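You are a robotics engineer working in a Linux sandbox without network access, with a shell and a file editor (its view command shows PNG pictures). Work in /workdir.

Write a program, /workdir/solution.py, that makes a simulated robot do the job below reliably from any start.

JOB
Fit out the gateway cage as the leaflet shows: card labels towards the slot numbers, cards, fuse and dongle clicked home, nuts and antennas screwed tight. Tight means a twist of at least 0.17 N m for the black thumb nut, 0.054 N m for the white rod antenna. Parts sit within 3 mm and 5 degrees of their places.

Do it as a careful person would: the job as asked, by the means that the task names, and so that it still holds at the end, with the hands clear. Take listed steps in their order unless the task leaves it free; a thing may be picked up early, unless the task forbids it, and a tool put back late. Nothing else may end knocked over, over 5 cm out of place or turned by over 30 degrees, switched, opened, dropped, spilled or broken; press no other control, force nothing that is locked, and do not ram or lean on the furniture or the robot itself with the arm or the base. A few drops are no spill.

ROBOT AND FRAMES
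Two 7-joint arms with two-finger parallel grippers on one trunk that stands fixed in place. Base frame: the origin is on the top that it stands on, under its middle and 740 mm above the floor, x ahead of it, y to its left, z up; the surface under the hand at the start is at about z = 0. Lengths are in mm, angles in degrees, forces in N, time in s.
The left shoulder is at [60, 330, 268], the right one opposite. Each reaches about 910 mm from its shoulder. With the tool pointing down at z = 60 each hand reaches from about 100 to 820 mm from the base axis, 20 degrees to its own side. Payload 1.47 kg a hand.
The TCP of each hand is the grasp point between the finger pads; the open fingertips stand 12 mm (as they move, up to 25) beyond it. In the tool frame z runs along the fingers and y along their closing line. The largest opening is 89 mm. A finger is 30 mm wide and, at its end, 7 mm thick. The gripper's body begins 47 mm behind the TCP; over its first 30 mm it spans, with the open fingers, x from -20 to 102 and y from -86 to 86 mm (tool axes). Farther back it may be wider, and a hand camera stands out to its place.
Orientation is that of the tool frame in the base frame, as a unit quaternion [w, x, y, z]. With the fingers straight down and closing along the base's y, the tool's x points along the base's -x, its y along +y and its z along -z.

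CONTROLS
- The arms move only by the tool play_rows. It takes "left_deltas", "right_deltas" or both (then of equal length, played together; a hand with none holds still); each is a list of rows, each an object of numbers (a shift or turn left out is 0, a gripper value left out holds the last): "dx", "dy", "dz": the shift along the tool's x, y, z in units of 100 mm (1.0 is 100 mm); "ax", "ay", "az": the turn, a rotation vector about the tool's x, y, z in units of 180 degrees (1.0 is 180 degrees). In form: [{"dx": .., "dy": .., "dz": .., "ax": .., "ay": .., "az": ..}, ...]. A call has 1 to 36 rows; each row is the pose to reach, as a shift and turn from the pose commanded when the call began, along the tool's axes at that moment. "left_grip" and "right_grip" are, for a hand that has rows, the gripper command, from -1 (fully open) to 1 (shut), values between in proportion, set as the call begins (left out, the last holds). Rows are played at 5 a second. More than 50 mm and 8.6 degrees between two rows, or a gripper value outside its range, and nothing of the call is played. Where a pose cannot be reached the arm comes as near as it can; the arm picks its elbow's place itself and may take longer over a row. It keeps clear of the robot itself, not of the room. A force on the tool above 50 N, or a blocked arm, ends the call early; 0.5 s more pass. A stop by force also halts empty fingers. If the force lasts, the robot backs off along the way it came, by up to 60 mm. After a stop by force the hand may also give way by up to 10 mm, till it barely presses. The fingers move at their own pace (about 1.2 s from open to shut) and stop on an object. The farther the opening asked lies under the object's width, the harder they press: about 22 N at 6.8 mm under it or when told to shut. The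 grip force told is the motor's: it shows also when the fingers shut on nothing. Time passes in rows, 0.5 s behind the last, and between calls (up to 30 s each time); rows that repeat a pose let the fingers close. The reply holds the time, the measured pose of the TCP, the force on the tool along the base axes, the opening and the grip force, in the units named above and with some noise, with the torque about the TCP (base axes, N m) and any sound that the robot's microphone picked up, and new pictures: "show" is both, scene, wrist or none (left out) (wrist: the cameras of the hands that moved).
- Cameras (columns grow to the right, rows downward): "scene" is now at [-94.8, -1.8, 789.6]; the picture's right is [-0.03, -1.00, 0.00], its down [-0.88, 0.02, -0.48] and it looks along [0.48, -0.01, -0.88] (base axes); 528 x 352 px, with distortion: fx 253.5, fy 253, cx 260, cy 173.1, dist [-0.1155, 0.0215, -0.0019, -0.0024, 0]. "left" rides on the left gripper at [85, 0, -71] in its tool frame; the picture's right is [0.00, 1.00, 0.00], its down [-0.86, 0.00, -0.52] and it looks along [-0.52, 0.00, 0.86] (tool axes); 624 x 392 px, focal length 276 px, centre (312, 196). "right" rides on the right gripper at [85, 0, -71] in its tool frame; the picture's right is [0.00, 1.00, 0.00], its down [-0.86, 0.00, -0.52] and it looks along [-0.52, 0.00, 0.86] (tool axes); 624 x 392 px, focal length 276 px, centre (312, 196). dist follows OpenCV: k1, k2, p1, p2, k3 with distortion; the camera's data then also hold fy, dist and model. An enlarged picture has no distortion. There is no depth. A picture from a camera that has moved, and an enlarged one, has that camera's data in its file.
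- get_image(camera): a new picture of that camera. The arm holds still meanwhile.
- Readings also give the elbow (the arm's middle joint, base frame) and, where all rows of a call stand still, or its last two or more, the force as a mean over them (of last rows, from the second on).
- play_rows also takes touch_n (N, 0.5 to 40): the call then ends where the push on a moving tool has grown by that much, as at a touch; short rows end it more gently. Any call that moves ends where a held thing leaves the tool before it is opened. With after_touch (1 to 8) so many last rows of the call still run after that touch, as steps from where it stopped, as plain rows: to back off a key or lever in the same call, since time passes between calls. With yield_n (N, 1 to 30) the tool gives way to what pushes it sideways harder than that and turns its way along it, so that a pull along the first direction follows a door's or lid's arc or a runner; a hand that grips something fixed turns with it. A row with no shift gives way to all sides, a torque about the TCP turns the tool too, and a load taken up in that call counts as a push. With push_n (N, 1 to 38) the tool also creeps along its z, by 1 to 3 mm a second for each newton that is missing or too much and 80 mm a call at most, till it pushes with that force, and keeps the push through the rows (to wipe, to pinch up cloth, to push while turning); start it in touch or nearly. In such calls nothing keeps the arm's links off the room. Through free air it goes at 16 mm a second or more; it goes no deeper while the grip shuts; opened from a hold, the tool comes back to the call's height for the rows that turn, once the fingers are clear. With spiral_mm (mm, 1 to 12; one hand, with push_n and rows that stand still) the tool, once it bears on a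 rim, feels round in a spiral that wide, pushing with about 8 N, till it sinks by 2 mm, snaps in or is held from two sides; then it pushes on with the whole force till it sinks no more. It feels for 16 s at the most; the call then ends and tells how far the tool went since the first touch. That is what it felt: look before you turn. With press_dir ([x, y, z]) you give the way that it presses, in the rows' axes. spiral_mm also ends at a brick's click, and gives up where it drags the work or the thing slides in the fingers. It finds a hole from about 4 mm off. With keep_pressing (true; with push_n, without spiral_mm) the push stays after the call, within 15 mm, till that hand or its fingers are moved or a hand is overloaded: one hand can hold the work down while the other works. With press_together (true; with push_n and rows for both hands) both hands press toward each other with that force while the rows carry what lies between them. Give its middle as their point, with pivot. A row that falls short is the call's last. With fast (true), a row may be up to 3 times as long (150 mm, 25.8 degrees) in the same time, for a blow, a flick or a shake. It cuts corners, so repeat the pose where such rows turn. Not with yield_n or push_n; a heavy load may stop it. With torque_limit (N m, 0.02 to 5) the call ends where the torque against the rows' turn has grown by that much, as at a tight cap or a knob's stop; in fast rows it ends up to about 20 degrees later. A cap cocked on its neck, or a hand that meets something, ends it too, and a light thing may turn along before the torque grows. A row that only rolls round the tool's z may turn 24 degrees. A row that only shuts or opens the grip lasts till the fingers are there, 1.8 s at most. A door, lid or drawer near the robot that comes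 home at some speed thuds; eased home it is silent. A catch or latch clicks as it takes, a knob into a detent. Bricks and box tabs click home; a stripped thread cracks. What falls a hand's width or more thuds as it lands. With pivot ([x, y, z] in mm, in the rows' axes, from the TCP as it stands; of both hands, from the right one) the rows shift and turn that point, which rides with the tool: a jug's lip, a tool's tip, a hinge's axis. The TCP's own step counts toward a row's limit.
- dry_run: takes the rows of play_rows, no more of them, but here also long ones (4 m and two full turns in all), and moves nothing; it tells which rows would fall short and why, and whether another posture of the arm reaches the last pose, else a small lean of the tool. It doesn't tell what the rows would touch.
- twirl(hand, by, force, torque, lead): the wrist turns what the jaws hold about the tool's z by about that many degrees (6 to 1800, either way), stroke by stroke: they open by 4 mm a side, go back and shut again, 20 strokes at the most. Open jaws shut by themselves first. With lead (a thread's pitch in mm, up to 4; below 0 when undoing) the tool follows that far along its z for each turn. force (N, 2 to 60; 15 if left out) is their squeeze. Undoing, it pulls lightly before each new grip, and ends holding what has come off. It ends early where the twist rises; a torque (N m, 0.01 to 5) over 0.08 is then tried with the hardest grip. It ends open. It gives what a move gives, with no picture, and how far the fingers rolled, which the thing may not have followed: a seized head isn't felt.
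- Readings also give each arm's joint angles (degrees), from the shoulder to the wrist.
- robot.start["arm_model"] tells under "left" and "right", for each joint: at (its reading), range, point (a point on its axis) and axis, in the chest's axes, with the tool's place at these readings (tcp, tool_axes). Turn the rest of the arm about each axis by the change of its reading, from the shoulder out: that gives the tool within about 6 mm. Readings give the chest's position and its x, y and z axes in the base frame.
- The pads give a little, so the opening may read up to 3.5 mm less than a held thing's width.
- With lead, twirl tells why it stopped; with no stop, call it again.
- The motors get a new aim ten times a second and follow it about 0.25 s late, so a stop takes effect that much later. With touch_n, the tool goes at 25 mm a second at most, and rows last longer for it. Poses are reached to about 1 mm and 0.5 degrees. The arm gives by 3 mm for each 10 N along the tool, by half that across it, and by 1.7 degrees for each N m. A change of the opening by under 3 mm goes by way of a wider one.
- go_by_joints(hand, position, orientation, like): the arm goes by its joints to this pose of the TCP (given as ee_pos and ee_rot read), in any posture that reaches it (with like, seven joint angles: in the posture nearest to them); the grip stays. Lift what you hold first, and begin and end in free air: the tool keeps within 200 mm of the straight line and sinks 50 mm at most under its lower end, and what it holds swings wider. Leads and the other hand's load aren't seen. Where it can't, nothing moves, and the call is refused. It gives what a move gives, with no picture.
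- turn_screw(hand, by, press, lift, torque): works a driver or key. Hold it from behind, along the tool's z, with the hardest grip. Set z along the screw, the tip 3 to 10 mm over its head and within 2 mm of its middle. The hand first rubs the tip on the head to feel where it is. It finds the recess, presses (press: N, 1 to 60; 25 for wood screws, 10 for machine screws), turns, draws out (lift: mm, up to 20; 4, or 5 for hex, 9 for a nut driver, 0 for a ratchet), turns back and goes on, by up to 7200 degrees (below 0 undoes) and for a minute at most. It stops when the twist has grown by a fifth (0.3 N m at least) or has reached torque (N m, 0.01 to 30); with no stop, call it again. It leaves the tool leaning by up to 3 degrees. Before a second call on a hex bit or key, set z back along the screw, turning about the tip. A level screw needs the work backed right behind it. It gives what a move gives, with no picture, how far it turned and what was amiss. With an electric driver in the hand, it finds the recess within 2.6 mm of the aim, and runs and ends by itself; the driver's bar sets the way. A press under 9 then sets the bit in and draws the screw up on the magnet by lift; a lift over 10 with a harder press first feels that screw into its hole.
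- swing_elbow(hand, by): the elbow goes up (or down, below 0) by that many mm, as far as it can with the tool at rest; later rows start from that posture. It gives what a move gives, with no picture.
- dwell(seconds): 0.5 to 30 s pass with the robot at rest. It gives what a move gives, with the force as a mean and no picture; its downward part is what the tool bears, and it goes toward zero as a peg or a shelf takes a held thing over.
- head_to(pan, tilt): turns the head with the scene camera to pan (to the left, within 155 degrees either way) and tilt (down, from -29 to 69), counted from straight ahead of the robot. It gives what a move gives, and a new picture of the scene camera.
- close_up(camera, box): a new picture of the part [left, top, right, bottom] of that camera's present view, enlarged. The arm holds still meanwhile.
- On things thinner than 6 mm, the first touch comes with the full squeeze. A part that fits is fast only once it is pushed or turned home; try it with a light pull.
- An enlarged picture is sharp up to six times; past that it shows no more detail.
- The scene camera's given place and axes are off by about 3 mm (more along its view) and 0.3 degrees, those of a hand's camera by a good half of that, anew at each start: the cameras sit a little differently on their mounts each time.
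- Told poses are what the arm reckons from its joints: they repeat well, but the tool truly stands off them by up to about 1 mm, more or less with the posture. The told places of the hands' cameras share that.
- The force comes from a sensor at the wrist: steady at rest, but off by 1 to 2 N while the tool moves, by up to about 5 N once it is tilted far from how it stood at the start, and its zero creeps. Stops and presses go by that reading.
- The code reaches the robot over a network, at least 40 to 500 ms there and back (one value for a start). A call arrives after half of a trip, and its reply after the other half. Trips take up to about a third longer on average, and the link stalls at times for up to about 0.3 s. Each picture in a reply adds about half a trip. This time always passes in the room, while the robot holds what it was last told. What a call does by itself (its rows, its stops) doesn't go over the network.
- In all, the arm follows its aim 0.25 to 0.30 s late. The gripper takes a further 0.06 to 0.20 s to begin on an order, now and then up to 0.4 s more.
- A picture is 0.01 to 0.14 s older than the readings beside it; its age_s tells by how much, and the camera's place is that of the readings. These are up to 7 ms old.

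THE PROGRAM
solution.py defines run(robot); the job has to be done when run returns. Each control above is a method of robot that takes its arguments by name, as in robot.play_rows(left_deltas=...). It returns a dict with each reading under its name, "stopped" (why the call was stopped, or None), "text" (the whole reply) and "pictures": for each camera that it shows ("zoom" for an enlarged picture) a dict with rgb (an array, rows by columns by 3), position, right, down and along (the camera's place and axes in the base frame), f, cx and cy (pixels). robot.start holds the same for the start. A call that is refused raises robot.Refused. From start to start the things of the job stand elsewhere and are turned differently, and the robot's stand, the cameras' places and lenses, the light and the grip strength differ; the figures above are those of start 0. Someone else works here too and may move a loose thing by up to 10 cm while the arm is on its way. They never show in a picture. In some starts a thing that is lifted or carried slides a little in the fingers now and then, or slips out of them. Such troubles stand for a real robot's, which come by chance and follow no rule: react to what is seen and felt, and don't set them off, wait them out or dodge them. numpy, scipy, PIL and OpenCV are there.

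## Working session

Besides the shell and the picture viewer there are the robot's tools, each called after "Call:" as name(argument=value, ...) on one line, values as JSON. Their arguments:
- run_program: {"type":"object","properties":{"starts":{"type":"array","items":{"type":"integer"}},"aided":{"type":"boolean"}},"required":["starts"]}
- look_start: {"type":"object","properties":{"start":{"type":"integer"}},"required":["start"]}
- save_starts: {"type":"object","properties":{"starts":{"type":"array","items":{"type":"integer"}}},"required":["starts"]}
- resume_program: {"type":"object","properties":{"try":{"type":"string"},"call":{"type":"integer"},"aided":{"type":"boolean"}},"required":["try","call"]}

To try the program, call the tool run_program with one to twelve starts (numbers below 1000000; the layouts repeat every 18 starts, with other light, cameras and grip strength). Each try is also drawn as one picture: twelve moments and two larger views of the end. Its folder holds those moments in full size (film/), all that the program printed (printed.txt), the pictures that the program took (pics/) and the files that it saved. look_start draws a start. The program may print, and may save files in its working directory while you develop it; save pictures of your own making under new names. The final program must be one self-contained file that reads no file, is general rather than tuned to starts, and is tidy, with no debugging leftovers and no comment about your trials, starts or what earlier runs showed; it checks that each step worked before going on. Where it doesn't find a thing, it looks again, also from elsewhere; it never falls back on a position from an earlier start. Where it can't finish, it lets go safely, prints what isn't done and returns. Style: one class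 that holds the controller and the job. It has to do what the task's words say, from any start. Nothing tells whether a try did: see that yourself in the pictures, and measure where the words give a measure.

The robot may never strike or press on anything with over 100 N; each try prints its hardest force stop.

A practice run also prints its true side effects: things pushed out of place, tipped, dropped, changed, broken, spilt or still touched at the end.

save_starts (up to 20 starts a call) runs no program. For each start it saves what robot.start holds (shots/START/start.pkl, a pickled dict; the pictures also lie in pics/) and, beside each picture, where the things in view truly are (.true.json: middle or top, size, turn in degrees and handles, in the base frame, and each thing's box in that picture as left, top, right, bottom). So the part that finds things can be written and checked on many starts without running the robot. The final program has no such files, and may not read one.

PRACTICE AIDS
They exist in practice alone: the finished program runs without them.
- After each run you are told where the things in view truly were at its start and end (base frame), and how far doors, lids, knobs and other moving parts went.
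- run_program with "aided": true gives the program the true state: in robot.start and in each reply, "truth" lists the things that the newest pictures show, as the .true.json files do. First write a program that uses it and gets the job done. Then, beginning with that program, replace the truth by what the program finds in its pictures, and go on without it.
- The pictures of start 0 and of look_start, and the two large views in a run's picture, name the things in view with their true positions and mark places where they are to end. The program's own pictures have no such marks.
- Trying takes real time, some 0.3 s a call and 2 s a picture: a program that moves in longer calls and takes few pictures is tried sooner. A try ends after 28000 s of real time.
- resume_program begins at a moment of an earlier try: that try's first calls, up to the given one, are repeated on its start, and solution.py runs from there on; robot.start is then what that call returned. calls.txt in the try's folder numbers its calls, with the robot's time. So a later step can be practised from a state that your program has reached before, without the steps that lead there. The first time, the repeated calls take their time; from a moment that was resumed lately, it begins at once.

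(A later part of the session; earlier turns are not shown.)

```bash
cd /workdir && cat src/09_grasps* src/10_class* src/20_motion*
```

```text
# ---------------------------------------------------------------- ways to hold the things

def handhold(frame, width, half, cost=0.0, least=90.0):
    """Two opposite faces. The fingers close along the frame's y and best come along its z."""
    return Record(frame=frame, width=width, half=half, cost=cost, least=least)


def handholds(kind):
    above, beside = turn(X, 180), turn(Y, 90) @ turn(Z, 90)
    if kind in ROUND:
        middle, width, half = {"nut": (9.5, 23.7, 7.5), "fuse": (23, 14, 11), "antenna": (33, 12.6, 31)}[kind]
        return [handhold(shift(z=middle) @ above, width, (4, half), least=50)]
    if kind == "dongle":
        return [handhold(shift(z=27) @ turn(Z, 90) @ above, 9, (8, 17)), handhold(shift(z=27) @ above, 18, (4, 17), 8, 55)]
    if kind == "lock bar":
        return [handhold(shift(x, 0, 4.3) @ turn(X, roll), width, (15, half), 0.4 * abs(x), 150)
                for x in (-45, 0, 45) for roll, width, half in ((180, 14.2, 4.3), (90, 8.6, 7.1))]
    middle, width = (1.2, 2.4) if "card" in kind else (-33, 70.4) if kind == "fan" else (-34.2, 67.5)
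    return [handhold(shift(z=11.5) @ above, 30, (4.5 if kind == "filter" else 6, 8.5), least=70),
            *[handhold(shift(0, 42 * end, middle) @ beside, width, (14, 4.6 if kind == "filter" else 11.5),
                       20 * (end > 0 and "card" in kind)) for end in SIDES]]


def hands_at(tools, widths, spare, back=0.0):
    """Boxes of hands at tool poses, shut on the widths, opened by spare, and so drawn back."""
    widths, index = np.unique(np.broadcast_to(widths, len(tools)), return_inverse=True)
    opened = [hand_boxes(min(width + spare, WIDE_OPEN)) for width in widths]
    swept = [joined([finger_boxes(width)[::5], hand] + [moved(shift(z=-back), hand)] * (back > 0))
             for width, hand in zip(widths, opened)]
    return moved(tools, np.array(swept)[index])


@functools.cache
def grasps_of(kind):
    """The tool poses in a thing's frame whose pads cover enough of a handhold.

    Each has a width, a cost and a further cost as the grasp that fits the thing. A thin plate may
    be pinched askew: it settles between the pads as it is lifted. The grasps of a round thing
    repeat, turned about its axis, after the first distinct ones.
    """
    rows = []
    for hold in handholds(kind):
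        angle, side, depth = (values.ravel() for values in np.meshgrid(
            np.arange(-180, 180, 15), (0, -4, 4, -8, 8, -13, 13, -19, 19, -26, 26), (5.5, 7, 8.5, 10, 12, 14, 17, 20)))
        face = np.array([(x, 0, z) for x in spread(hold.half[0], 0.5) for z in spread(hold.half[1], 0.5)])
        local = placed(inv(turn(Y, angle) @ shift(side)), face)
        along = np.where(abs(local[..., X]) < 15, local[..., Z], 1e3)
        tips = along.min(1) - 0.25 + depth
        area = 0.25 * (along < np.minimum(tips, 99)[:, None]).sum(1)
        angle, side, depth, tips, area = (values[area >= hold.least] for values in (angle, side, depth, tips, area))
        pads, to_tcp = hold.frame @ turn(Y, angle) @ shift(side, 0, tips - 4), shift(z=4 - fingertip(hold.width))
        cost = hold.cost + 30 * hold.least / np.minimum(area, 2.6 * hold.least) + 0.2 * abs(side) + 0.05 * depth
        lean = np.where(hold.frame[Z, Z] < -0.9, abs(angle), 180)
        final = np.where(lean + abs(side) == 0 if kind in TIGHT else lean <= 45, 0.035 * lean ** 2, np.inf)
        for skew, flip in itertools.product((0, -12, 12, -22, 22) if hold.width < 5 else (0,), turn(Z, [0, 180])):
            poses = pads @ turn(X, skew) @ to_tcp @ flip
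            free = gap(hands_at(poses, hold.width + 6 + abs(skew) / 3, 8 - abs(skew) / 3), SHAPES[kind].solid) > 1.3
            rows.append([values[free] for values in (poses, pads @ to_tcp @ flip, np.full(len(cost), hold.width),
                                                     cost + 2.5 * abs(skew), final)])
    poses, settled, width, cost, final = map(np.concatenate, zip(*rows))
    spins = turn(Z, np.arange(0, 180, 15 if kind in ROUND else 180))[:, None]
    return Record(poses=np.vstack(spins @ poses), settled=np.vstack(spins @ settled), width=np.tile(width, len(spins)),
                  cost=np.tile(cost, len(spins)), final=final)


def one_grasp(grasps, index, spare):
    return Record(pose=grasps.poses[index], settled=grasps.settled[index], width=grasps.width[index],
                  opening=min(grasps.width[index] + spare, WIDE_OPEN))


def sharing_costs(grasps, index, pose, width):
    """How cramped some grasps are by another hand's grasp of the same thing; infinite where they clash."""
    cost = np.full(len(index), np.inf)
    across = grasps.poses[index, :3, Z] @ pose[:3, Z] < 0.55
    if across.any():
        room = gap(hands_at(grasps.poses[index[across]], grasps.width[index[across]], 10), hands_at(pose[None], width, 8)[0], 5)
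        cost[across] = np.where(room > 1, (5 - room) ** 2, np.inf)
    return cost


def passing_costs(grasps, index, finals):
    """What it costs, from some grasps, for the other hand to take the thing in one of its final grasps."""
    cost, finals = np.full(len(finals), np.inf), finals + grasps.cost
    order = np.argsort(finals)[:np.isfinite(finals).sum()]
    for k in order[np.unique(np.geomspace(1, len(order), 40).astype(int)) - 1] if len(order) else ():
        index = index[cost[index] > finals[k] + 5]
        cost[index] = np.minimum(cost[index], finals[k] + sharing_costs(grasps, index, grasps.poses[k], grasps.width[k]))
    return cost


def like_turns(kind, step=15):
    """The turns about its own z that leave a thing the same."""
    return turn(Z, np.arange(0, 360, step if kind in ROUND else 360 if "card" in kind else 180))


def slant(tools):
    """How far tools point from straight down."""
    return np.degrees(np.arccos(np.clip(-tools[..., Z, Z], -1, 1)))


def lowest_point(solid):
    return (solid[..., Z, 3] - dot(abs(solid[..., Z, :3]), solid[..., 4])).min(-1)


def middle_of(thing):
    return placed(thing.pose, thing.shape.centre[None])[0]


def levelled(pose):
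    return shift(*pose[:2, 3]) @ turn(Z, np.degrees(np.arctan2(pose[Y, X] - pose[X, Y], pose[X, X] + pose[Y, Y])))


# ---------------------------------------------------------------- the job

PLATES = CAGE_TOP + 2.4
STANDOFF = 35.0             # from where the fingers go straight in to a grasp
HANDOVER, REGRASP = 35, 200  # what a handover, and putting down to grasp anew, cost beside a posture's strain
HOLD_SLACK = (2, 0.3, 2, 0.7, 5, 2)
SURE, FAIR = 0.5, 0.33      # merits of a fit that needs no closer look, and that counts as found
ATTEMPTS = 9


class CageFitter:
    def __init__(self, robot):
        self.robot, self.state, self.random = robot, dict(robot.start), np.random.default_rng(0)
        self.arms, self.held, self.things = {}, dict.fromkeys(HANDS), []
        for hand in HANDS:
            arm = robot.start["arm_model"][hand]
            sign = np.sign(arm["axis"][0][Z])
            self.arms[hand] = Record(shoulder=np.add(arm["point"][0], robot.start["chest position"]),
                                     limits=np.array(arm["range"]), signs=np.array([sign, 1] * 3 + [sign]),
                                     camera_error=np.eye(4), gains=None)
        self.room = self.table = None
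        self.cage = self.add("cage")
        self.trays = [self.add("tray") for _ in range(2)]
        self.steps = self.leaflet_steps()

    def add(self, kind, seat=None, name=None):
        """Adds a thing to look for; seat is its place in the cage's frame."""
        self.things.append(Record(kind=kind, name=name or kind, shape=SHAPES[kind], seat=seat, pose=None,
                                  entry=ENTRY.get(kind, CAGE_DEPTH), lifted=False, fitted=False, failed=[]))
        return self.things[-1]

    def leaflet_steps(self):
        cards = ((2, "green"), (1, "red"), (4, "black"), (3, "yellow"), (7, "orange"), (6, "blue"), (5, "green"))
        slots = dict(enumerate(SLOTS, 1))
        return [self.add("fan", shift(-77, 0, CAGE_TOP)), self.add("filter", shift(-97, 0, CAGE_TOP)),
                *[self.add(f"{colour} card", shift(slots[n], 0, CAGE_TOP), f"{colour} card of slot {n}") for n, colour in cards],
                self.add("lock bar", shift(0, STUDS[0][Y], PLATES)),
                *[self.add("nut", shift(*stud, PLATES + 8.8), f"nut {n}") for n, stud in enumerate(STUDS, 1)],
                self.add("fuse", shift(slots[1], SOCKET_Y, PLATES)), self.add("dongle", shift(slots[4], SOCKET_Y, PLATES)),
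                *[self.add("antenna", shift(slots[n], SOCKET_Y, CAGE_TOP + 5.5), f"antenna of slot {n}") for n in (3, 7)]]

    def say(self, text):
        print(f"{self.state['time']:6.0f} s  {text}")

    # ------------------------------------------------------------ controller

    def call(self, control, **arguments):
        """Calls a control, keeps its readings and notices when a held thing is gone."""
        reply = getattr(self.robot, control)(**arguments)
        self.state = {**self.state, **reply}
        for hand, held in self.held.items():
            if held and self.opening(hand) < EMPTY:
                self.held[hand], thing = None, held.thing
                fall = shift(z=-np.arange(0, 400, 2)) @ self.tool(hand) @ held.mount
                thing.pose = fall[np.argmax(gap(moved(fall, thing.shape.opaque), self.surroundings(thing)) < -1)]
                raise RuntimeError(f"the {thing.name} slipped out of the fingers")
        return reply

    def tool(self, hand):
        w, x, y, z = self.state[hand + "_ee_rot"]
        pose = shift(*self.state[hand + "_ee_pos"])
        pose[:3, :3] = Rotation.from_quat([x, y, z, w]).as_matrix()
        return pose

    def joints(self, hand):
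        return np.array(self.state[hand + "_joint angles"], float)

    def opening(self, hand):
        return float(np.clip(self.state[hand + "_gripper_width"], 0, WIDE_OPEN))

    def force(self, hand):
        return np.array(self.state[hand + "_wrist_force"], float)

    def play(self, hand, steps, opening=None, **options):
        """Plays steps (shift, rotation vector in radians) from the commanded pose."""
        scale = [100, 100, 100, np.pi, np.pi, np.pi]
        options[hand + "_deltas"] = [dict(zip(("dx", "dy", "dz", "ax", "ay", "az"), step.tolist()))
                                     for step in np.asarray(steps) / scale]
        if opening is not None:
            options[hand + "_grip"] = float(np.clip(1 - 2 * opening / WIDE_OPEN, -1, 1))
        return self.call("play_rows", **options)

    def glide(self, hand, goal, pace=35.0, rest=0, **options):
        """Moves the tool in a straight line, pace mm a row, then stands still for rest rows."""
        step = untwist(inv(self.tool(hand)) @ goal)
        count = max(1, np.ceil(norm(step[:3]) / pace), np.ceil(np.degrees(norm(step[3:])) / 7))
        count = int(min(count, 36 - rest))
        shares = np.minimum(np.arange(1, count + rest + 1) / count, 1)
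        return self.play(hand, shares[:, None] * step, **options)

    def settle(self, hand, goal):
        """Takes out what is left of the way to a pose in free air."""
        for _ in range(3):
            distance, angle = apart(self.tool(hand), goal)
            if distance > 0.4 or angle > 0.25:
                self.glide(hand, goal, rest=1, touch_n=6)

    def insist(self, reply):
        if reply["stopped"]:
            raise RuntimeError(f"a move was stopped: {reply['stopped']}")

    def grip(self, hand, opening):
        return self.play(hand, np.zeros((2, 6)), opening)

    # ------------------------------------------------------------ arm postures and paths

    def link_poses(self, hand, joints):
        """Poses of the seven links and of the tool."""
        arm = self.arms[hand]
        pose, poses = shift(*arm.shoulder), []
        for i, axis in enumerate(JOINT_AXES):
            pose = pose @ shift(*JOINT_OFFSETS[i]) @ turn(axis, arm.signs[i] * joints[..., i])
            poses.append(pose)
        return poses + [pose @ FLANGE_TO_TCP]

    def postures(self, hand, goals):
        """Joint angles and their strain for tool poses, for several elbow places and both ways of the wrist."""
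        arm = self.arms[hand]
        swivel = np.radians([0, *np.outer([15, 35, 60, 90, 20, 30, 42, 55, 70, 85], SIDES).flat])
        flip = np.repeat([1, -1], [9, 12])
        flange = (goals @ inv(FLANGE_TO_TCP))[..., None, :3, :]
        upper, fore, (out, _, up) = JOINT_OFFSETS[2] + JOINT_OFFSETS[3], JOINT_OFFSETS[4], JOINT_OFFSETS[6]
        straight = np.arctan2(upper[X], upper[Z]) - np.arctan2(fore[X], fore[Z])
        hub = flange[..., 3] - up * flange[..., Z] - arm.shoulder + np.zeros((len(swivel), 3))
        wrist = hub
        for _ in range(12):
            bend = (dot(wrist, wrist) - upper @ upper - fore @ fore) / (2 * norm(upper) * norm(fore))
            q4 = np.arccos(np.clip(bend, -1, 1)) + straight
            ahead = upper[X] + fore[X] * np.cos(q4) + fore[Z] * np.sin(q4)
            above = upper[Z] - fore[X] * np.sin(q4) + fore[Z] * np.cos(q4)
            level = wrist[..., X] ** 2 + wrist[..., Y] ** 2 - (ahead * np.sin(swivel)) ** 2
            radius = np.sqrt(np.maximum(level, 0))
            q1 = np.arctan2(wrist[..., Y], wrist[..., X]) - np.arctan2(ahead * np.sin(swivel), radius)
            q2 = np.arctan2(radius, wrist[..., Z]) - np.arctan2(ahead * np.cos(swivel), above)
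            rows = [flange[..., i, :3] for i in (X, Y, Z)]
            for axis, angle in zip(JOINT_AXES, (q1, q2, swivel, q4)):
                i, j, cos, sin = (axis + 1) % 3, (axis + 2) % 3, np.cos(angle)[..., None], np.sin(angle)[..., None]
                rows[i], rows[j] = cos * rows[i] + sin * rows[j], cos * rows[j] - sin * rows[i]
            q7 = np.arctan2(flip * rows[Z][..., Y], -flip * rows[Z][..., X])
            offset = np.cos(q7)[..., None] * flange[..., X] - np.sin(q7)[..., None] * flange[..., Y]
            miss = hub - out * offset - wrist
            wrist = wrist + 0.8 * miss
        q5 = np.arctan2(flip * rows[Y][..., Z], flip * rows[X][..., Z])
        q6 = flip * np.arccos(np.clip(rows[Z][..., Z], -1, 1))
        joints = np.degrees(np.stack(np.broadcast_arrays(q1, q2, swivel, q4, q5, q6, q7), -1)) * arm.signs
        joints = (joints + 180) % 360 - 180
        spare = np.minimum(joints - arm.limits[:, 0], arm.limits[:, 1] - joints).min(-1)
        strain = (20 * swivel ** 2 + 0.02 * np.maximum(35 - spare, 0) ** 2 + 2 * q5 ** 2
                  + 0.03 * np.maximum(joints[..., 3] - 140, 0) ** 2
                  + 150 * np.maximum(0.6 - abs(np.sin(q6)), 0) ** 2)
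        usable = ((norm(miss) < 1) & (level > 60 ** 2) & (spare > 7) & (abs(np.sin(q6)) > 0.25)
                  & (abs(joints[..., 0]) < 150) & (joints[..., 3] > 40))
        return joints, np.where(usable, strain, np.inf)

    def load_boxes(self, hand):
        """The hand with what it holds, in the tool's frame."""
        held = self.held[hand]
        own = hand_boxes(self.opening(hand))
        return joined([own, moved(held.mount, held.thing.shape.solid)]) if held else own

    def arm_boxes(self, hand, joints=None, load=None):
        """Boxes of the links and of the loaded hand, as they stand now unless told otherwise."""
        poses = self.link_poses(hand, self.joints(hand) if joints is None else joints)
        return (joined([moved(pose, link) for pose, link in zip(poses, LINKS[hand])]),
                moved(poses[-1], self.load_boxes(hand) if load is None else load))

    def surroundings(self, *without, part="solid"):
        """Boxes of the room, the robot's stand and every known thing that no hand holds."""
        skipped = list(without) + [held.thing for held in self.held.values() if held]
        return joined([self.room] + [moved(thing.pose, getattr(thing.shape, part)) for thing in self.things
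                                     if thing.pose is not None and not any(thing is s for s in skipped)])

    def leeway(self, hand, joints, load, obstacles):
        """Room to spare for the links and for the loaded hand in each posture."""
        links, tool = self.arm_boxes(hand, joints, load)
        for_links = np.minimum(gap(links[:, 2:], obstacles), gap(links[:, 7:], links[:, :3]) + 10) - 12
        return for_links, np.minimum(gap(tool, obstacles), gap(tool, links[:, :7]) - 5)

    def airspace(self, hand, other_joints=None):
        """What an arm keeps clear of on its way: the room, the other arm and all that may stand on the table."""
        return joined([self.surroundings(), CLUTTER, *self.arm_boxes(OTHER[hand], other_joints)])

    def options(self, hand, chains, penalty=0.0, load=None, obstacles=None, most=1500):
        """Yields, best first, the chains of tool poses that the arm can follow in one posture.

        The hand has to be in free air at a chain's first pose, the links at all of them.
        Unless obstacles are given, the other arm is taken to be parked.
        """
        load = self.load_boxes(hand) if load is None else load
        obstacles = self.airspace(hand, PARKED[OTHER[hand]]) if obstacles is None else obstacles
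        joints, strain = self.postures(hand, chains)
        for k in range(1, chains.shape[1]):
            steps = sum(abs(joints[:, k - 1, :, None, i] - joints[:, k, None, :, i]) for i in (0, 2, 4, 6))
            rows, nearest = np.arange(len(chains))[:, None], (steps + strain[:, k, None]).argmin(-1)
            joints[:, k], strain[:, k] = joints[rows, k, nearest], strain[rows, k, nearest]
        way = abs(joints[:, 0] - self.joints(hand)).max(-1)
        cost = strain.max(1) + 0.04 * way + np.reshape(penalty, (-1, 1))
        cost[(abs(np.diff(joints, axis=1)) > 70).any((1, 3))] = np.inf
        order = np.argsort(cost, axis=None)[:min(np.isfinite(cost).sum(), most)]
        for first in range(0, len(order), 30):
            chain, branch = np.unravel_index(order[first:first + 30], cost.shape)
            tried = joints[chain, :, branch]
            for_links, for_hand = (room.reshape(tried.shape[:2]) for room in
                                   self.leeway(hand, tried.reshape(-1, 7), load, obstacles))
            for k in np.flatnonzero((for_links.min(1) > 0) & (for_hand[:, 0] > 5)):
                yield Record(hand=hand, index=chain[k], poses=chains[chain[k]], joints=tried[k],
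                             cost=cost[chain[k], branch[k]])

    def route(self, hand, goal):
        """Postures on a free way to the goal posture, each reached by plain joint motion, or None."""
        start, load, obstacles = self.joints(hand), self.load_boxes(hand), self.airspace(hand)
        ends = np.array([start, goal])
        ends_links, ends_hand = self.leeway(hand, ends, load, obstacles)

        def free(a, b):
            joints = np.linspace(a, b, int(abs(a - b).max() / 3) + 3)
            path = self.link_poses(hand, joints)[-1][:, :3, 3]
            if (norm(path - np.linspace(path[0], path[-1], len(path))).max() > 180
                    or path[:, Z].min() < min(path[0, Z], path[-1, Z]) - 40):
                return False
            for_links, for_hand = self.leeway(hand, joints, load, obstacles)
            from_ends = abs(joints[:, None] - ends).max(-1)
            return ((for_links > np.minimum((ends_links - 4 + 0.1 * from_ends).min(1), 0)).all()
                    and (for_hand > np.minimum((np.minimum(ends_hand - 3, 6) + 0.3 * from_ends).min(1), 20)).all())

        if free(start, goal):
            return [goal]
        lifted, strain = self.postures(hand, shift(z=np.array([50, 110, 180]))[:, None] @ self.link_poses(hand, ends)[-1])
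        nearest = np.argmin(abs(lifted - ends[:, None]).sum(-1) + strain, -1)
        lifted = np.take_along_axis(lifted, nearest[..., None, None], 2).reshape(-1, 7)
        line = np.linspace(start, goal, 5)
        raised = np.vstack([line + share * (PARKED[hand] - line) * [0, 1, 1, 1, 1, 1, 0] for share in (0.15, 0.35, 0.7)])
        blends = self.random.dirichlet([1, 1, 0.8], 40) @ np.array([start, goal, PARKED[hand]])
        blends[10:] += self.random.normal(0, 15, (30, 7))
        limits = self.arms[hand].limits + [6, -6]
        nodes = np.vstack([ends, np.clip(np.vstack([lifted, raised, PARKED[hand], blends]), *limits.T)])
        usable = np.minimum(*self.leeway(hand, nodes, load, obstacles)) > 2
        nodes = nodes[usable | (np.arange(len(nodes)) < 2)]
        lengths, checked = norm(nodes[:, None] - nodes) + 40, set()
        for _ in range(500):
            before = dijkstra(lengths, indices=0, return_predecessors=True)[1]
            if before[1] < 0:
                break
            path = [1]
            while path[0]:
                path.insert(0, before[path[0]])
            for leg in zip(path, path[1:]):
                if leg not in checked and not free(*nodes[list(leg)]):
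                    lengths[leg] = lengths[leg[::-1]] = np.inf
                    break
                checked.add(leg)
            else:
                return list(nodes[path[1:]])
        return None

    def travel(self, hand, goal, tries=3):
        """Brings the arm into a posture through free air; tells whether there was a way."""
        route = self.route(hand, goal)
        try:
            for joints in route or []:
                pose = self.link_poses(hand, joints)[-1]
                x, y, z, w = Rotation.from_matrix(pose[:3, :3]).as_quat().tolist()
                self.insist(self.call("go_by_joints", hand=hand, position=pose[:3, 3].tolist(),
                                      orientation=[w, x, y, z], like=joints.tolist()))
        except self.robot.Refused:
            between = self.random.dirichlet([4, 2, 1]) @ np.array([self.joints(hand), goal, PARKED[hand]])
            if tries and min(self.leeway(hand, between[None], self.load_boxes(hand), self.airspace(hand))) > 10:
                self.travel(hand, between, 0)
            return tries > 0 and self.travel(hand, goal, tries - 1)
        return route is not None

    def take_up(self, options):
        """Travels to the start of the best of the options that there is a way to, and gives it, or None."""
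        for option in itertools.islice(options, 0, 40, 8):
            if self.travel(option.hand, option.joints[0]):
                return option
        return None

    def park(self, hand):
        """Takes an arm out of the way, the other one first if that blocks it."""
        def retire(arm):
            self.rise(arm)
            return self.travel(arm, np.append(PARKED[arm][:6], np.clip(self.joints(arm)[6], -60, 60)))

        parked = abs(self.joints(hand) - PARKED[hand])[:6].max() < 8
        if not (parked or retire(hand) or retire(OTHER[hand]) and retire(hand)):
            raise RuntimeError(f"the {hand} arm can't get out of the way")

    def rise(self, hand):
        """Lifts the hand and its load straight up, over all that stands on the table."""
        missing = CRUISE - lowest_point(moved(self.tool(hand), self.load_boxes(hand)))
        if missing > 12:
            self.insist(self.glide(hand, shift(z=missing) @ self.tool(hand), pace=15))
```

```bash
cd /workdir && cat src/30_looking* src/40_handling*
```

```text
    # ------------------------------------------------------------ looking

    def size_up_room(self):
        """Finds the table's edges, which have walls and a shelf beside them, and the leaflet."""
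        pictures = [straightened(self.call("head_to", pan=pan, tilt=58)["pictures"]["scene"]) for pan in (40, 0, -40)]
        self.table = low, high = table_corners(pictures)
        self.room = joined([boxes((-900, 1200, -1500, 1500, -50, 0), (high[X], 1200, -1500, 1500, 0, 1500),
                                  (-900, 1200, high[Y] - 5, 1500, 0, 1500), (low[X] + 200, 1200, -1500, low[Y] - 35, 0, 1500)),
                            moved(leaflet_pose(pictures, low, high), LEAFLET.solid) + [0, 0, 0, 0, 8], MAST,
                            *[moved(shift(*arm.shoulder), COLUMN) for arm in self.arms.values()]])

    def snap(self, hand, points=None, margin=10.0):
        """A picture from a hand's camera, enlarged round the points if there are any."""
        if points is None:
            picture = self.call("get_image", camera=hand)["pictures"][hand]
        else:
            self.call("dwell", seconds=0.5)
            whole = self.robot.start["pictures"][hand]
            size = np.array(whole["rgb"].shape[1::-1])
            local = placed(inv(self.tool(hand) @ HAND_CAMERA), points)
            scale = whole["f"] / np.maximum(local[:, Z:], 30)
            uv = [whole["cx"], whole["cy"]] + scale * local[:, :2]
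            low, high = np.clip((uv - margin * scale).min(0), 0, size), np.clip((uv + margin * scale).max(0), 0, size)
            half = size / 2 * np.clip(((high - low) / size).max(), 0.2, 0.98)
            middle = np.clip((low + high) / 2, half, size - half)
            box = np.round([middle - half, middle + half]).astype(int).ravel().tolist()
            picture = self.call("close_up", camera=hand, box=box)["pictures"]["zoom"]
        blockers = joined([moved(self.tool(hand), finger_boxes(self.opening(hand)) + [0, 0, 0, 0, 0.7]),
                           *self.arm_boxes(OTHER[hand])])
        return Record(hand=hand, picture=picture, blockers=blockers)

    def view_of(self, shot):
        arm = self.arms[shot.hand]
        if arm.gains is None:
            arm.gains = white_balance([shot.picture, self.robot.start["pictures"][shot.hand]])
        return make_view(shot.picture, camera_pose(shot.picture) @ arm.camera_error, arm.gains, shot.blockers)

    def view_thing(self, hand, thing, margin=10.0):
        return self.view_of(self.snap(hand, placed(thing.pose, thing.shape.edges.point), margin))

    def aim_camera(self, target, eyes, penalty, worst=150.0):
        """Brings a camera to the best of the eye points, facing the target; gives its hand, or None."""
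        cameras = shift(*eyes.T)
        cameras[:, :3, :3] = Rotation.from_rotvec(np.pi * unit(unit(target - eyes) + [1e-6, 0, 1])).as_matrix()
        rolls = np.array([turn(Z, roll) @ turn(X, -pitch) for roll in range(0, 360, 30) for pitch in (3, 14)])
        chains = (cameras[:, None] @ rolls @ inv(HAND_CAMERA)).reshape(-1, 1, 4, 4)
        for hand in HANDS[::1 if target[Y] > 0 else -1]:
            options = self.options(hand, chains, np.repeat(penalty, len(rolls)))
            options = list(itertools.islice(itertools.takewhile(lambda option: option.cost < worst, options), 17))
            if options:
                self.park(OTHER[hand])
                if self.take_up(options):
                    return hand
        return None

    def survey(self, low, high):
        """Pictures from above of a part of the table."""
        xs, ys = (np.linspace(low[k], high[k], int((high[k] - low[k]) / 175) + 2) for k in (X, Y))
        offsets = np.array([(x, y, 340) for x in (-170, -85, 0, 85) for y in (-100, 0, 100)], float)
        shots = []
        for row, y in enumerate(ys):
            for x in xs[::1 if row % 2 else -1]:
                target = np.array([x, y, 0])
                hand = self.aim_camera(target, target + offsets, 0.25 * norm(offsets[:, :2]), 75)
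                if hand:
                    shots.append(self.snap(hand))
        return shots

    def close_views(self, thing, count):
        """Enlarged views of a thing from directions that differ and show much of it."""
        middle, views = middle_of(thing), []
        tilt, heading, distance = (values.ravel() for values in np.meshgrid(
            (10, 24, 36), range(0, 360, 30), np.array([245, 295]) + max(thing.shape.radius - 80, 0)))
        directions = (turn(Z, heading) @ turn(Y, tilt))[:, :3, Z]
        eyes = middle + distance[:, None] * directions
        points = placed(thing.pose, self.random.permutation(thing.shape.edges.point)[:80])
        others = self.surroundings(thing, part="opaque")
        penalty = np.array([70 * hidden(eye, points, others).mean() for eye in eyes]) + 15 * (tilt < 20) + 0.1 * distance - 24
        for _ in range(count):
            hand = self.aim_camera(middle, eyes, penalty)
            if hand:
                views.append(self.view_thing(hand, thing, 14))
                penalty += 120 * np.maximum(directions @ unit(views[-1].eye - middle) - 0.7, 0)
        return views

    def judge(self, thing, views, slack, scales):
        """Fits a thing to views from where it is thought to be, a card either way round."""
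        shape, others = thing.shape, self.surroundings(thing, part="opaque")
        proof = evidence(shape, views, middle_of(thing), shape.radius + 12)
        best = fit(shape, thing.pose, proof, others, slack, scales, 1500)
        if "card" in thing.kind and scales[0] > 2:
            best = max((fit(shape, best.pose @ turn(Z, yaw), proof, others, slack, scales[1:], 6000) for yaw in (0, 180)),
                       key=lambda result: result.score * colour_match(shape, result.pose, views, others) ** 0.5)
        best.merit = best.score * colour_match(shape, best.pose, views, others) ** 0.5 * best.total / (best.total + 10)
        return best

    def inspect(self, thing, count=2):
        """Looks closely where a thing is thought to be; corrects its pose and gives the views, if it is there."""
        views = self.close_views(thing, count)
        result = self.judge(thing, views, loose_slack(thing.kind), (5, 2.5, 1.2, 0.6, 0.3))
        if result.merit < FAIR:
            return None
        thing.pose = result.pose
        return views

    def pick_out(self, thing, volume, views, tries, sure=SURE):
        """Settles on the likeliest place of a thing in a survey that stands a closer look."""
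        thing.pose, refuted = None, []
        twins = [placed(self.seat_of(twin) if twin.fitted else twin.pose, twin.shape.centre[None])[0]
                 for twin in self.things if twin.kind == thing.kind and (twin.fitted or twin.pose is not None)]

        def apart_from(places):
            return all(norm(middle_of(thing) - place) > 8 for place in places)

        for candidate in candidates(thing, volume, views, self.surroundings()):
            thing.pose = candidate.pose
            if candidate.merit > 0.15 and len(refuted) < tries and apart_from(refuted + twins):
                refuted.append(middle_of(thing))
                if candidate.merit > sure or self.inspect(thing) and apart_from(twins):
                    return True
        thing.pose = None
        return False

    def calibrate(self, hand):
        """Finds how a camera sits on its hand, from views of the cage as the wrist rolls."""
        over = shift(*self.cage.pose[:2, 3], 215) @ turn(Z, np.arange(0, 360, 30)) @ turn(X, 180)
        chains = np.vstack([shift(x, 0, z) @ over for x in (0, -40, 40) for z in (0, 40)])[:, None]
        sweep = boxes((-115, 115, -115, 115, -130, -60), (-60, 60, -60, 60, -60, 25))
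        self.park(OTHER[hand])
        for option in itertools.islice(self.options(hand, chains, np.repeat([0, 5, 5, 10, 5, 10], 12), sweep), 1):
            views = [self.view_thing(hand, self.cage) for roll in (-150, -90, -30, 30, 90, 150)
                     if self.travel(hand, np.append(option.joints[0][:6], roll))]
            self.arms[hand].camera_error, self.cage.pose = mount_error(
                CAGE, levelled(self.cage.pose), evidence(CAGE, views), boxes(), (5, 5, 0.5, 0.1, 0.1, 3))

    def take_stock(self):
        """Surveys the table, calibrates the cameras and finds all things that show."""
        self.size_up_room()
        for hand in HANDS:
            self.grip(hand, 0)
        low, high = self.table
        shots = self.survey(low + [130, 170], high - [130, 170])
        for hand, arm in self.arms.items():
            arm.gains = white_balance([shot.picture for shot in shots if shot.hand == hand] + [self.robot.start["pictures"][hand]])
        views = [self.view_of(shot) for shot in shots]
        if not self.pick_out(self.cage, look_volume(views, low + 15, high - 15), views, 3, 0.2):
            raise RuntimeError("the cage isn't to be seen")
        for hand in HANDS:
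            self.calibrate(hand)
        views = [self.view_of(shot) for shot in shots]
        volume = look_volume(views, low + 15, high - 15)
        for tray in self.trays:
            self.pick_out(tray, volume, views, 1, 0.15)
        for thing in sorted(self.steps, key=lambda thing: PLAINEST_FIRST.index(thing.kind)):
            self.pick_out(thing, volume, views, 3)

    def locate(self, thing):
        """Close views of a thing: where it was, else around there, else anywhere on the table."""
        for twin in self.steps:
            if thing.pose is None and twin.kind == thing.kind:
                thing.pose, twin.pose = twin.pose, None
        views = thing.pose is not None and self.inspect(thing)
        centre = self.table.mean(0) if thing.pose is None else middle_of(thing)[:2]
        for reach in (2000,) if thing.pose is None else (110, 2000):
            if not views:
                low, high = np.clip([centre - reach, centre + reach], *self.table + [[110], [-110]])
                survey = [self.view_of(shot) for shot in self.survey(low, high)]
                volume = look_volume(survey, *np.clip([low - 130, high + 130], *self.table + [[15], [-15]]))
                views = self.pick_out(thing, volume, survey, 4) and self.inspect(thing)
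        if not views:
            raise RuntimeError(f"the {thing.name} isn't to be seen")
        return views

    # ------------------------------------------------------------ choosing grasps

    def seat_of(self, thing):
        return self.cage.pose @ thing.seat

    def fitting_cost(self, hand, thing, grasps, widths):
        """How awkward it is to set a thing into its seat with each grasp; infinite where it can't be done."""
        tools = self.seat_of(thing) @ like_turns(thing.kind, 45)[:, None] @ grasps
        others = self.surroundings(thing)
        room = np.array([gap(hands_at(turned, widths, 7), others, 4) for turned in tools])
        cost = np.where(room > 0.8, 3 * (4 - room), np.inf)
        free = tools[room > 0.8]
        cost[room > 0.8] += self.postures(hand, np.array([free, shift(z=110) @ free]))[1].max(0).min(-1)
        return cost.min(0)

    def final_costs(self, hand, thing):
        """The same for all the grasps that a thing has."""
        grasps = grasps_of(thing.kind)
        cost, index = grasps.final.copy(), np.flatnonzero(np.isfinite(grasps.final))
        cost[index] += self.fitting_cost(hand, thing, grasps.poses[index], grasps.width[index])
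        return np.resize(cost, len(grasps.poses))

    def pick_options(self, thing):
        """Ways to grasp a thing with either hand, best first by the cost of all that has to follow."""
        grasps, others, found = grasps_of(thing.kind), self.surroundings(thing), []
        finals = {hand: self.final_costs(hand, thing) for hand in HANDS}
        tools = thing.pose @ grasps.poses
        cost = grasps.cost + 0.008 * slant(tools) ** 2
        for failed in thing.failed:
            cost += 40 * np.exp(-np.add(*apart(failed, tools)) / 20)
        least = cost + np.minimum(np.minimum(*finals.values()), HANDOVER + 15)
        order = np.flatnonzero(slant(tools) < 62)
        order = order[np.argsort(least[order])]
        for first in range(0, len(order), 600):
            index = order[first:first + 600]
            if found and found[0].cost < least[index[0]] + 20:
                break
            spares = np.array([14, 6])
            room = np.array([gap(hands_at(tools[index], grasps.width[index], spare, 25), others, 5) for spare in spares])
            cramped = np.where(room > 0.7, (5 - room) ** 2 + 14 - spares[:, None], np.inf)
            free = np.isfinite(cramped.min(0))
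            index, spare, cramped = index[free], spares[cramped.argmin(0)[free]], cramped.min(0)[free]
            before = tools[index] @ shift(z=-STANDOFF)
            chains = np.stack([shift(z=np.maximum(CRUISE + 35 - before[:, Z, 3], 25)) @ before, tools[index],
                               shift(z=max(CRUISE - foot(thing.shape, thing.pose), 50)) @ tools[index]], 1)
            for hand in HANDS if len(index) else ():
                onward = finals[hand][index]
                if not self.in_line(thing):
                    passing = passing_costs(grasps, index[onward > HANDOVER], finals[OTHER[hand]])[index]
                    onward = np.minimum(onward, np.minimum(HANDOVER + passing, REGRASP))
                for option in itertools.islice(self.options(hand, chains, cost[index] + cramped + onward, hand_boxes(16)), 40):
                    option.grasp = one_grasp(grasps, index[option.index], spare[option.index])
                    found.append(option)
            found.sort(key=lambda option: option.cost)
        return found

    def second_grasps(self, giver):
        """The best grasps, each from another direction, that a held thing leaves free for the other hand to fit it with."""
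        held = self.held[giver]
        grasps = grasps_of(held.thing.kind)
        cost = grasps.cost + self.final_costs(OTHER[giver], held.thing)
        index = np.flatnonzero(np.isfinite(cost))
        cost[index] += sharing_costs(grasps, index, inv(held.mount), held.width)
        index = np.argsort(cost)[:np.isfinite(cost).sum()]
        firsts = np.unique(grasps.poses[index, :3, :3].round(1) + 0.0, axis=0, return_index=True)[1]
        return [Record(**vars(one_grasp(grasps, k, 10)), cost=cost[k]) for k in index[np.sort(firsts)][:8]]

    def meetings(self, giver):
        """Yields postures in which both hands can be at the held thing, low over a clear part of the table."""
        taker, held, grasps = OTHER[giver], self.held[giver], self.second_grasps(giver)
        fixed = joined([self.surroundings(), CLUTTER])
        spots = np.array([shift(x, y, z) for x in (220, 290, 360, 430) for y in range(-200, 201, 100) for z in (190, 250)])
        over_cage = 120 - gap(moved(spots, boxes((-1, 1, -1, 1, -300, 0))), moved(self.cage.pose, CAGE.solid), 120)
        aims = np.array([turn(Z, heading + (-90 if giver == "left" else 90)) @ turn(Y, 90 + dip) @ turn(Z, roll)
                         for heading in (-35, 0, 35) for dip in (25, 45, 65) for roll in range(0, 360, 30)])
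        tools = (spots[:, None] @ aims).reshape(-1, 4, 4)
        cost = self.postures(giver, tools)[1].min(-1) + np.repeat(0.2 * over_cage + 0.1 * spots[:, Z, 3], len(aims))
        cost[lowest_point(moved(tools, self.load_boxes(giver))) < CRUISE - 8] = np.inf
        index = np.argsort(cost)[:1000]
        takes = (tools[index] @ held.mount)[:, None] @ np.array([grasp.pose for grasp in grasps]).reshape(-1, 4, 4)
        cost = cost[index, None] + self.postures(taker, takes)[1].min(-1) + [grasp.cost for grasp in grasps]
        for flat in np.argsort(cost, axis=None)[:min(np.isfinite(cost).sum(), 300)]:
            i, k = np.unravel_index(flat, cost.shape)
            give, take = tools[index[i]], takes[i, k]
            giving = next(self.options(giver, np.array([[give, give @ shift(z=-60)]])), None)
            if giving:
                around = joined([fixed, self.arm_boxes(giver, giving.joints[0])[0]])
                chain = np.array([[take @ shift(z=-50), take]])
                taking = next(self.options(taker, chain, 0, hand_boxes(grasps[k].opening), around), None)
                if taking:
                    yield giving, taking, grasps[k]

    def ready_to_fit(self, hand):
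        held = self.held[hand]
        grasp = inv(held.mount)
        return (slant(grasp) < (20 if held.thing.kind in TIGHT else 52)
                and self.fitting_cost(hand, held.thing, (grasp @ shift(z=-0.8))[None], held.width)[0] < np.inf)

    # ------------------------------------------------------------ picking up, handing over, putting down

    def grasp(self, thing, views):
        """Takes hold of a thing where the views show it; gives the hand, or None if there is no way to it."""
        for option in self.pick_options(thing)[:80:8]:
            hand, grasp = option.hand, option.grasp
            self.park(OTHER[hand])
            self.grip(hand, grasp.opening)
            if self.travel(hand, option.joints[0]):
                thing.failed.append(thing.pose @ grasp.pose)
                self.insist(self.glide(hand, thing.pose @ grasp.pose @ shift(z=-STANDOFF), pace=10, touch_n=8))
                self.last_look(hand, thing, views)
                self.seize(hand, thing, grasp)
                thing.failed.pop()
                return hand
        return None

    def last_look(self, hand, thing, views):
        """Makes sure, from just before a grasp, that the thing is still where the views showed it."""
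        view = self.view_thing(hand, thing)
        thing.pose = self.judge(thing, views + [view], (3, 3, 3, 3, 3, 3), (2, 1, 0.5)).pose
        result = self.judge(thing, [view], (0.5, 0.5, 0.5, 0.5, 0.5, 0.5), (1, 0.5, 0.3))
        if result.total > 30 and result.score < 0.3:
            raise RuntimeError(f"the {thing.name} has moved")
        thing.pose = result.pose

    def seize(self, hand, thing, grasp):
        goal = thing.pose @ grasp.pose
        self.insist(self.glide(hand, goal @ shift(z=8 - STANDOFF), touch_n=8))
        stopped = self.glide(hand, goal, pace=3, touch_n=5)["stopped"]
        if max(apart(self.tool(hand), goal)) > 3:
            self.draw_back(hand, STANDOFF)
            raise RuntimeError(f"the fingers didn't get round the {thing.name}")
        if stopped:
            self.draw_back(hand, 1)
        elif apart(self.tool(hand), goal)[0] > 0.5:
            self.glide(hand, goal)
        self.grip(hand, 0)
        if not max(grasp.width - 4, EMPTY) < self.opening(hand) < max(grasp.width + 2.5, 7):
            self.grip(hand, grasp.opening)
            self.draw_back(hand, STANDOFF)
            raise RuntimeError(f"the fingers missed the {thing.name}")
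        error = untwist(inv(self.tool(hand)) @ goal) * [1, 0, 1, 0, 1, 0]
        self.held[hand] = Record(thing=thing, mount=twist(error) @ inv(grasp.settled), width=grasp.width, view=None)

    def draw_back(self, hand, distance):
        self.glide(hand, self.tool(hand) @ shift(z=-distance), pace=10)

    def let_go(self, hand, back):
        """Opens the fingers a little and draws them back along themselves."""
        held, self.held[hand] = self.held[hand], None
        held.thing.pose = self.tool(hand) @ held.mount
        self.grip(hand, held.width + 8)
        self.draw_back(hand, back)

    def lift(self, hand):
        self.held[hand].thing.lifted = True
        self.insist(self.glide(hand, shift(z=40) @ self.tool(hand), pace=6))
        self.rise(hand)
        self.check_hold(hand)

    def check_hold(self, hand):
        """Sees how a thing now sits in the fingers."""
        held = self.held[hand]
        thing = held.thing
        thing.pose = self.tool(hand) @ held.mount
        held.view = self.view_thing(hand, thing, 8)
        tool, others = self.tool(hand), self.surroundings(part="opaque")
        proof, pads = evidence(thing.shape, [held.view]), shift(z=fingertip(held.width) - 8)

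        def attempt(slide, scales):
            mount = pads @ slide @ inv(pads) @ held.mount
            return fit(thing.shape, tool @ mount, proof, others, HOLD_SLACK, scales, 1500, frame=inv(mount) @ pads)

        best = attempt(np.eye(4), (1.5, 0.7, 0.3, 0.2))
        if best.score < 0.55:
            slides = [shift(z=z) @ turn(Y, angle) for z in (0, 5) for angle in (0, -8, 8, -18, 18, -30, 30)]
            best = max([best] + [attempt(slide, (4, 2, 1, 0.5, 0.2)) for slide in slides], key=lambda result: result.score)
        if best.score < 0.3:
            raise RuntimeError(f"the {thing.name} isn't in the fingers as it should be")
        held.mount, thing.pose = inv(tool) @ best.pose, best.pose

    def hand_over(self, giver):
        """Passes a thing to the other hand, in a grasp to fit it with; gives that hand."""
        taker, thing = OTHER[giver], self.held[giver].thing
        for giving, taking, grasp in itertools.islice(self.meetings(giver), 0, 20, 5):
            if self.travel(giver, giving.joints[0]):
                self.grip(taker, grasp.opening)
                if self.travel(taker, taking.joints[0]):
                    break
        else:
            raise RuntimeError(f"the {thing.name} has to be grasped anew")
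        self.check_hold(giver)
        self.insist(self.glide(taker, thing.pose @ grasp.pose @ shift(z=-STANDOFF), touch_n=8))
        self.last_look(taker, thing, [self.held[giver].view])
        self.seize(taker, thing, grasp)
        self.let_go(giver, 60)
        self.park(giver)
        self.check_hold(taker)
        return taker

    def put_down(self, hand):
        """Sets the held thing down on a clear part of the table, in the way of resting that is nearest to hand."""
        held = self.held[hand]
        shape, load, others = held.thing.shape, self.load_boxes(hand), self.surroundings()[1:]
        leans = np.vstack([turn(Y, side * tilt) @ like_turns(held.thing.kind)
                           for tilt, _ in rests(held.thing.kind)[0] for side in SIDES]) @ inv(held.mount)
        lean = leans[slant(leans).argmin()]
        lean = shift(*-placed(lean @ held.mount, shape.centre[None])[0, :2], -lowest_point(moved(lean, load))) @ lean
        low, high = self.table
        x, y, yaw = (values.ravel() for values in np.meshgrid(
            np.arange(low[X] + 140, high[X] - 200, 25), np.arange(low[Y] + 290, high[Y] - 290, 25), range(0, 360, 90)))
        tools = shift(x, y) @ turn(Z, yaw) @ lean
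        room = gap(moved(tools, load), others, 60)
        tools, room = tools[room > 8], room[room > 8]
        self.park(OTHER[hand])
        option = self.take_up(self.options(hand, np.stack([shift(z=CRUISE) @ tools, tools], 1), 2 * (60 - room)))
        if not option:
            raise RuntimeError(f"there is no place to put the {held.thing.name} down")
        if not self.glide(hand, shift(z=10) @ option.poses[1], pace=10, touch_n=6)["stopped"]:
            self.glide(hand, shift(z=-15) @ option.poses[1], pace=1.5, touch_n=3)
        self.let_go(hand, STANDOFF)
        self.rise(hand)

    def move_aside(self, thing):
        hand = self.grasp(thing, self.locate(thing))
        if hand:
            self.lift(hand)
            self.put_down(hand)
        return bool(hand)

    def neighbours(self, thing, lift):
        """The loose parts with how near they come to a thing that is lifted that much, the nearest first."""
        body = moved(shift(z=lift) @ thing.pose, thing.shape.opaque)[None]
        return sorted(((gap(body, moved(other.pose, other.shape.opaque))[0], other) for other in self.steps
                       if other.pose is not None and other is not thing), key=lambda pair: pair[0])
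```

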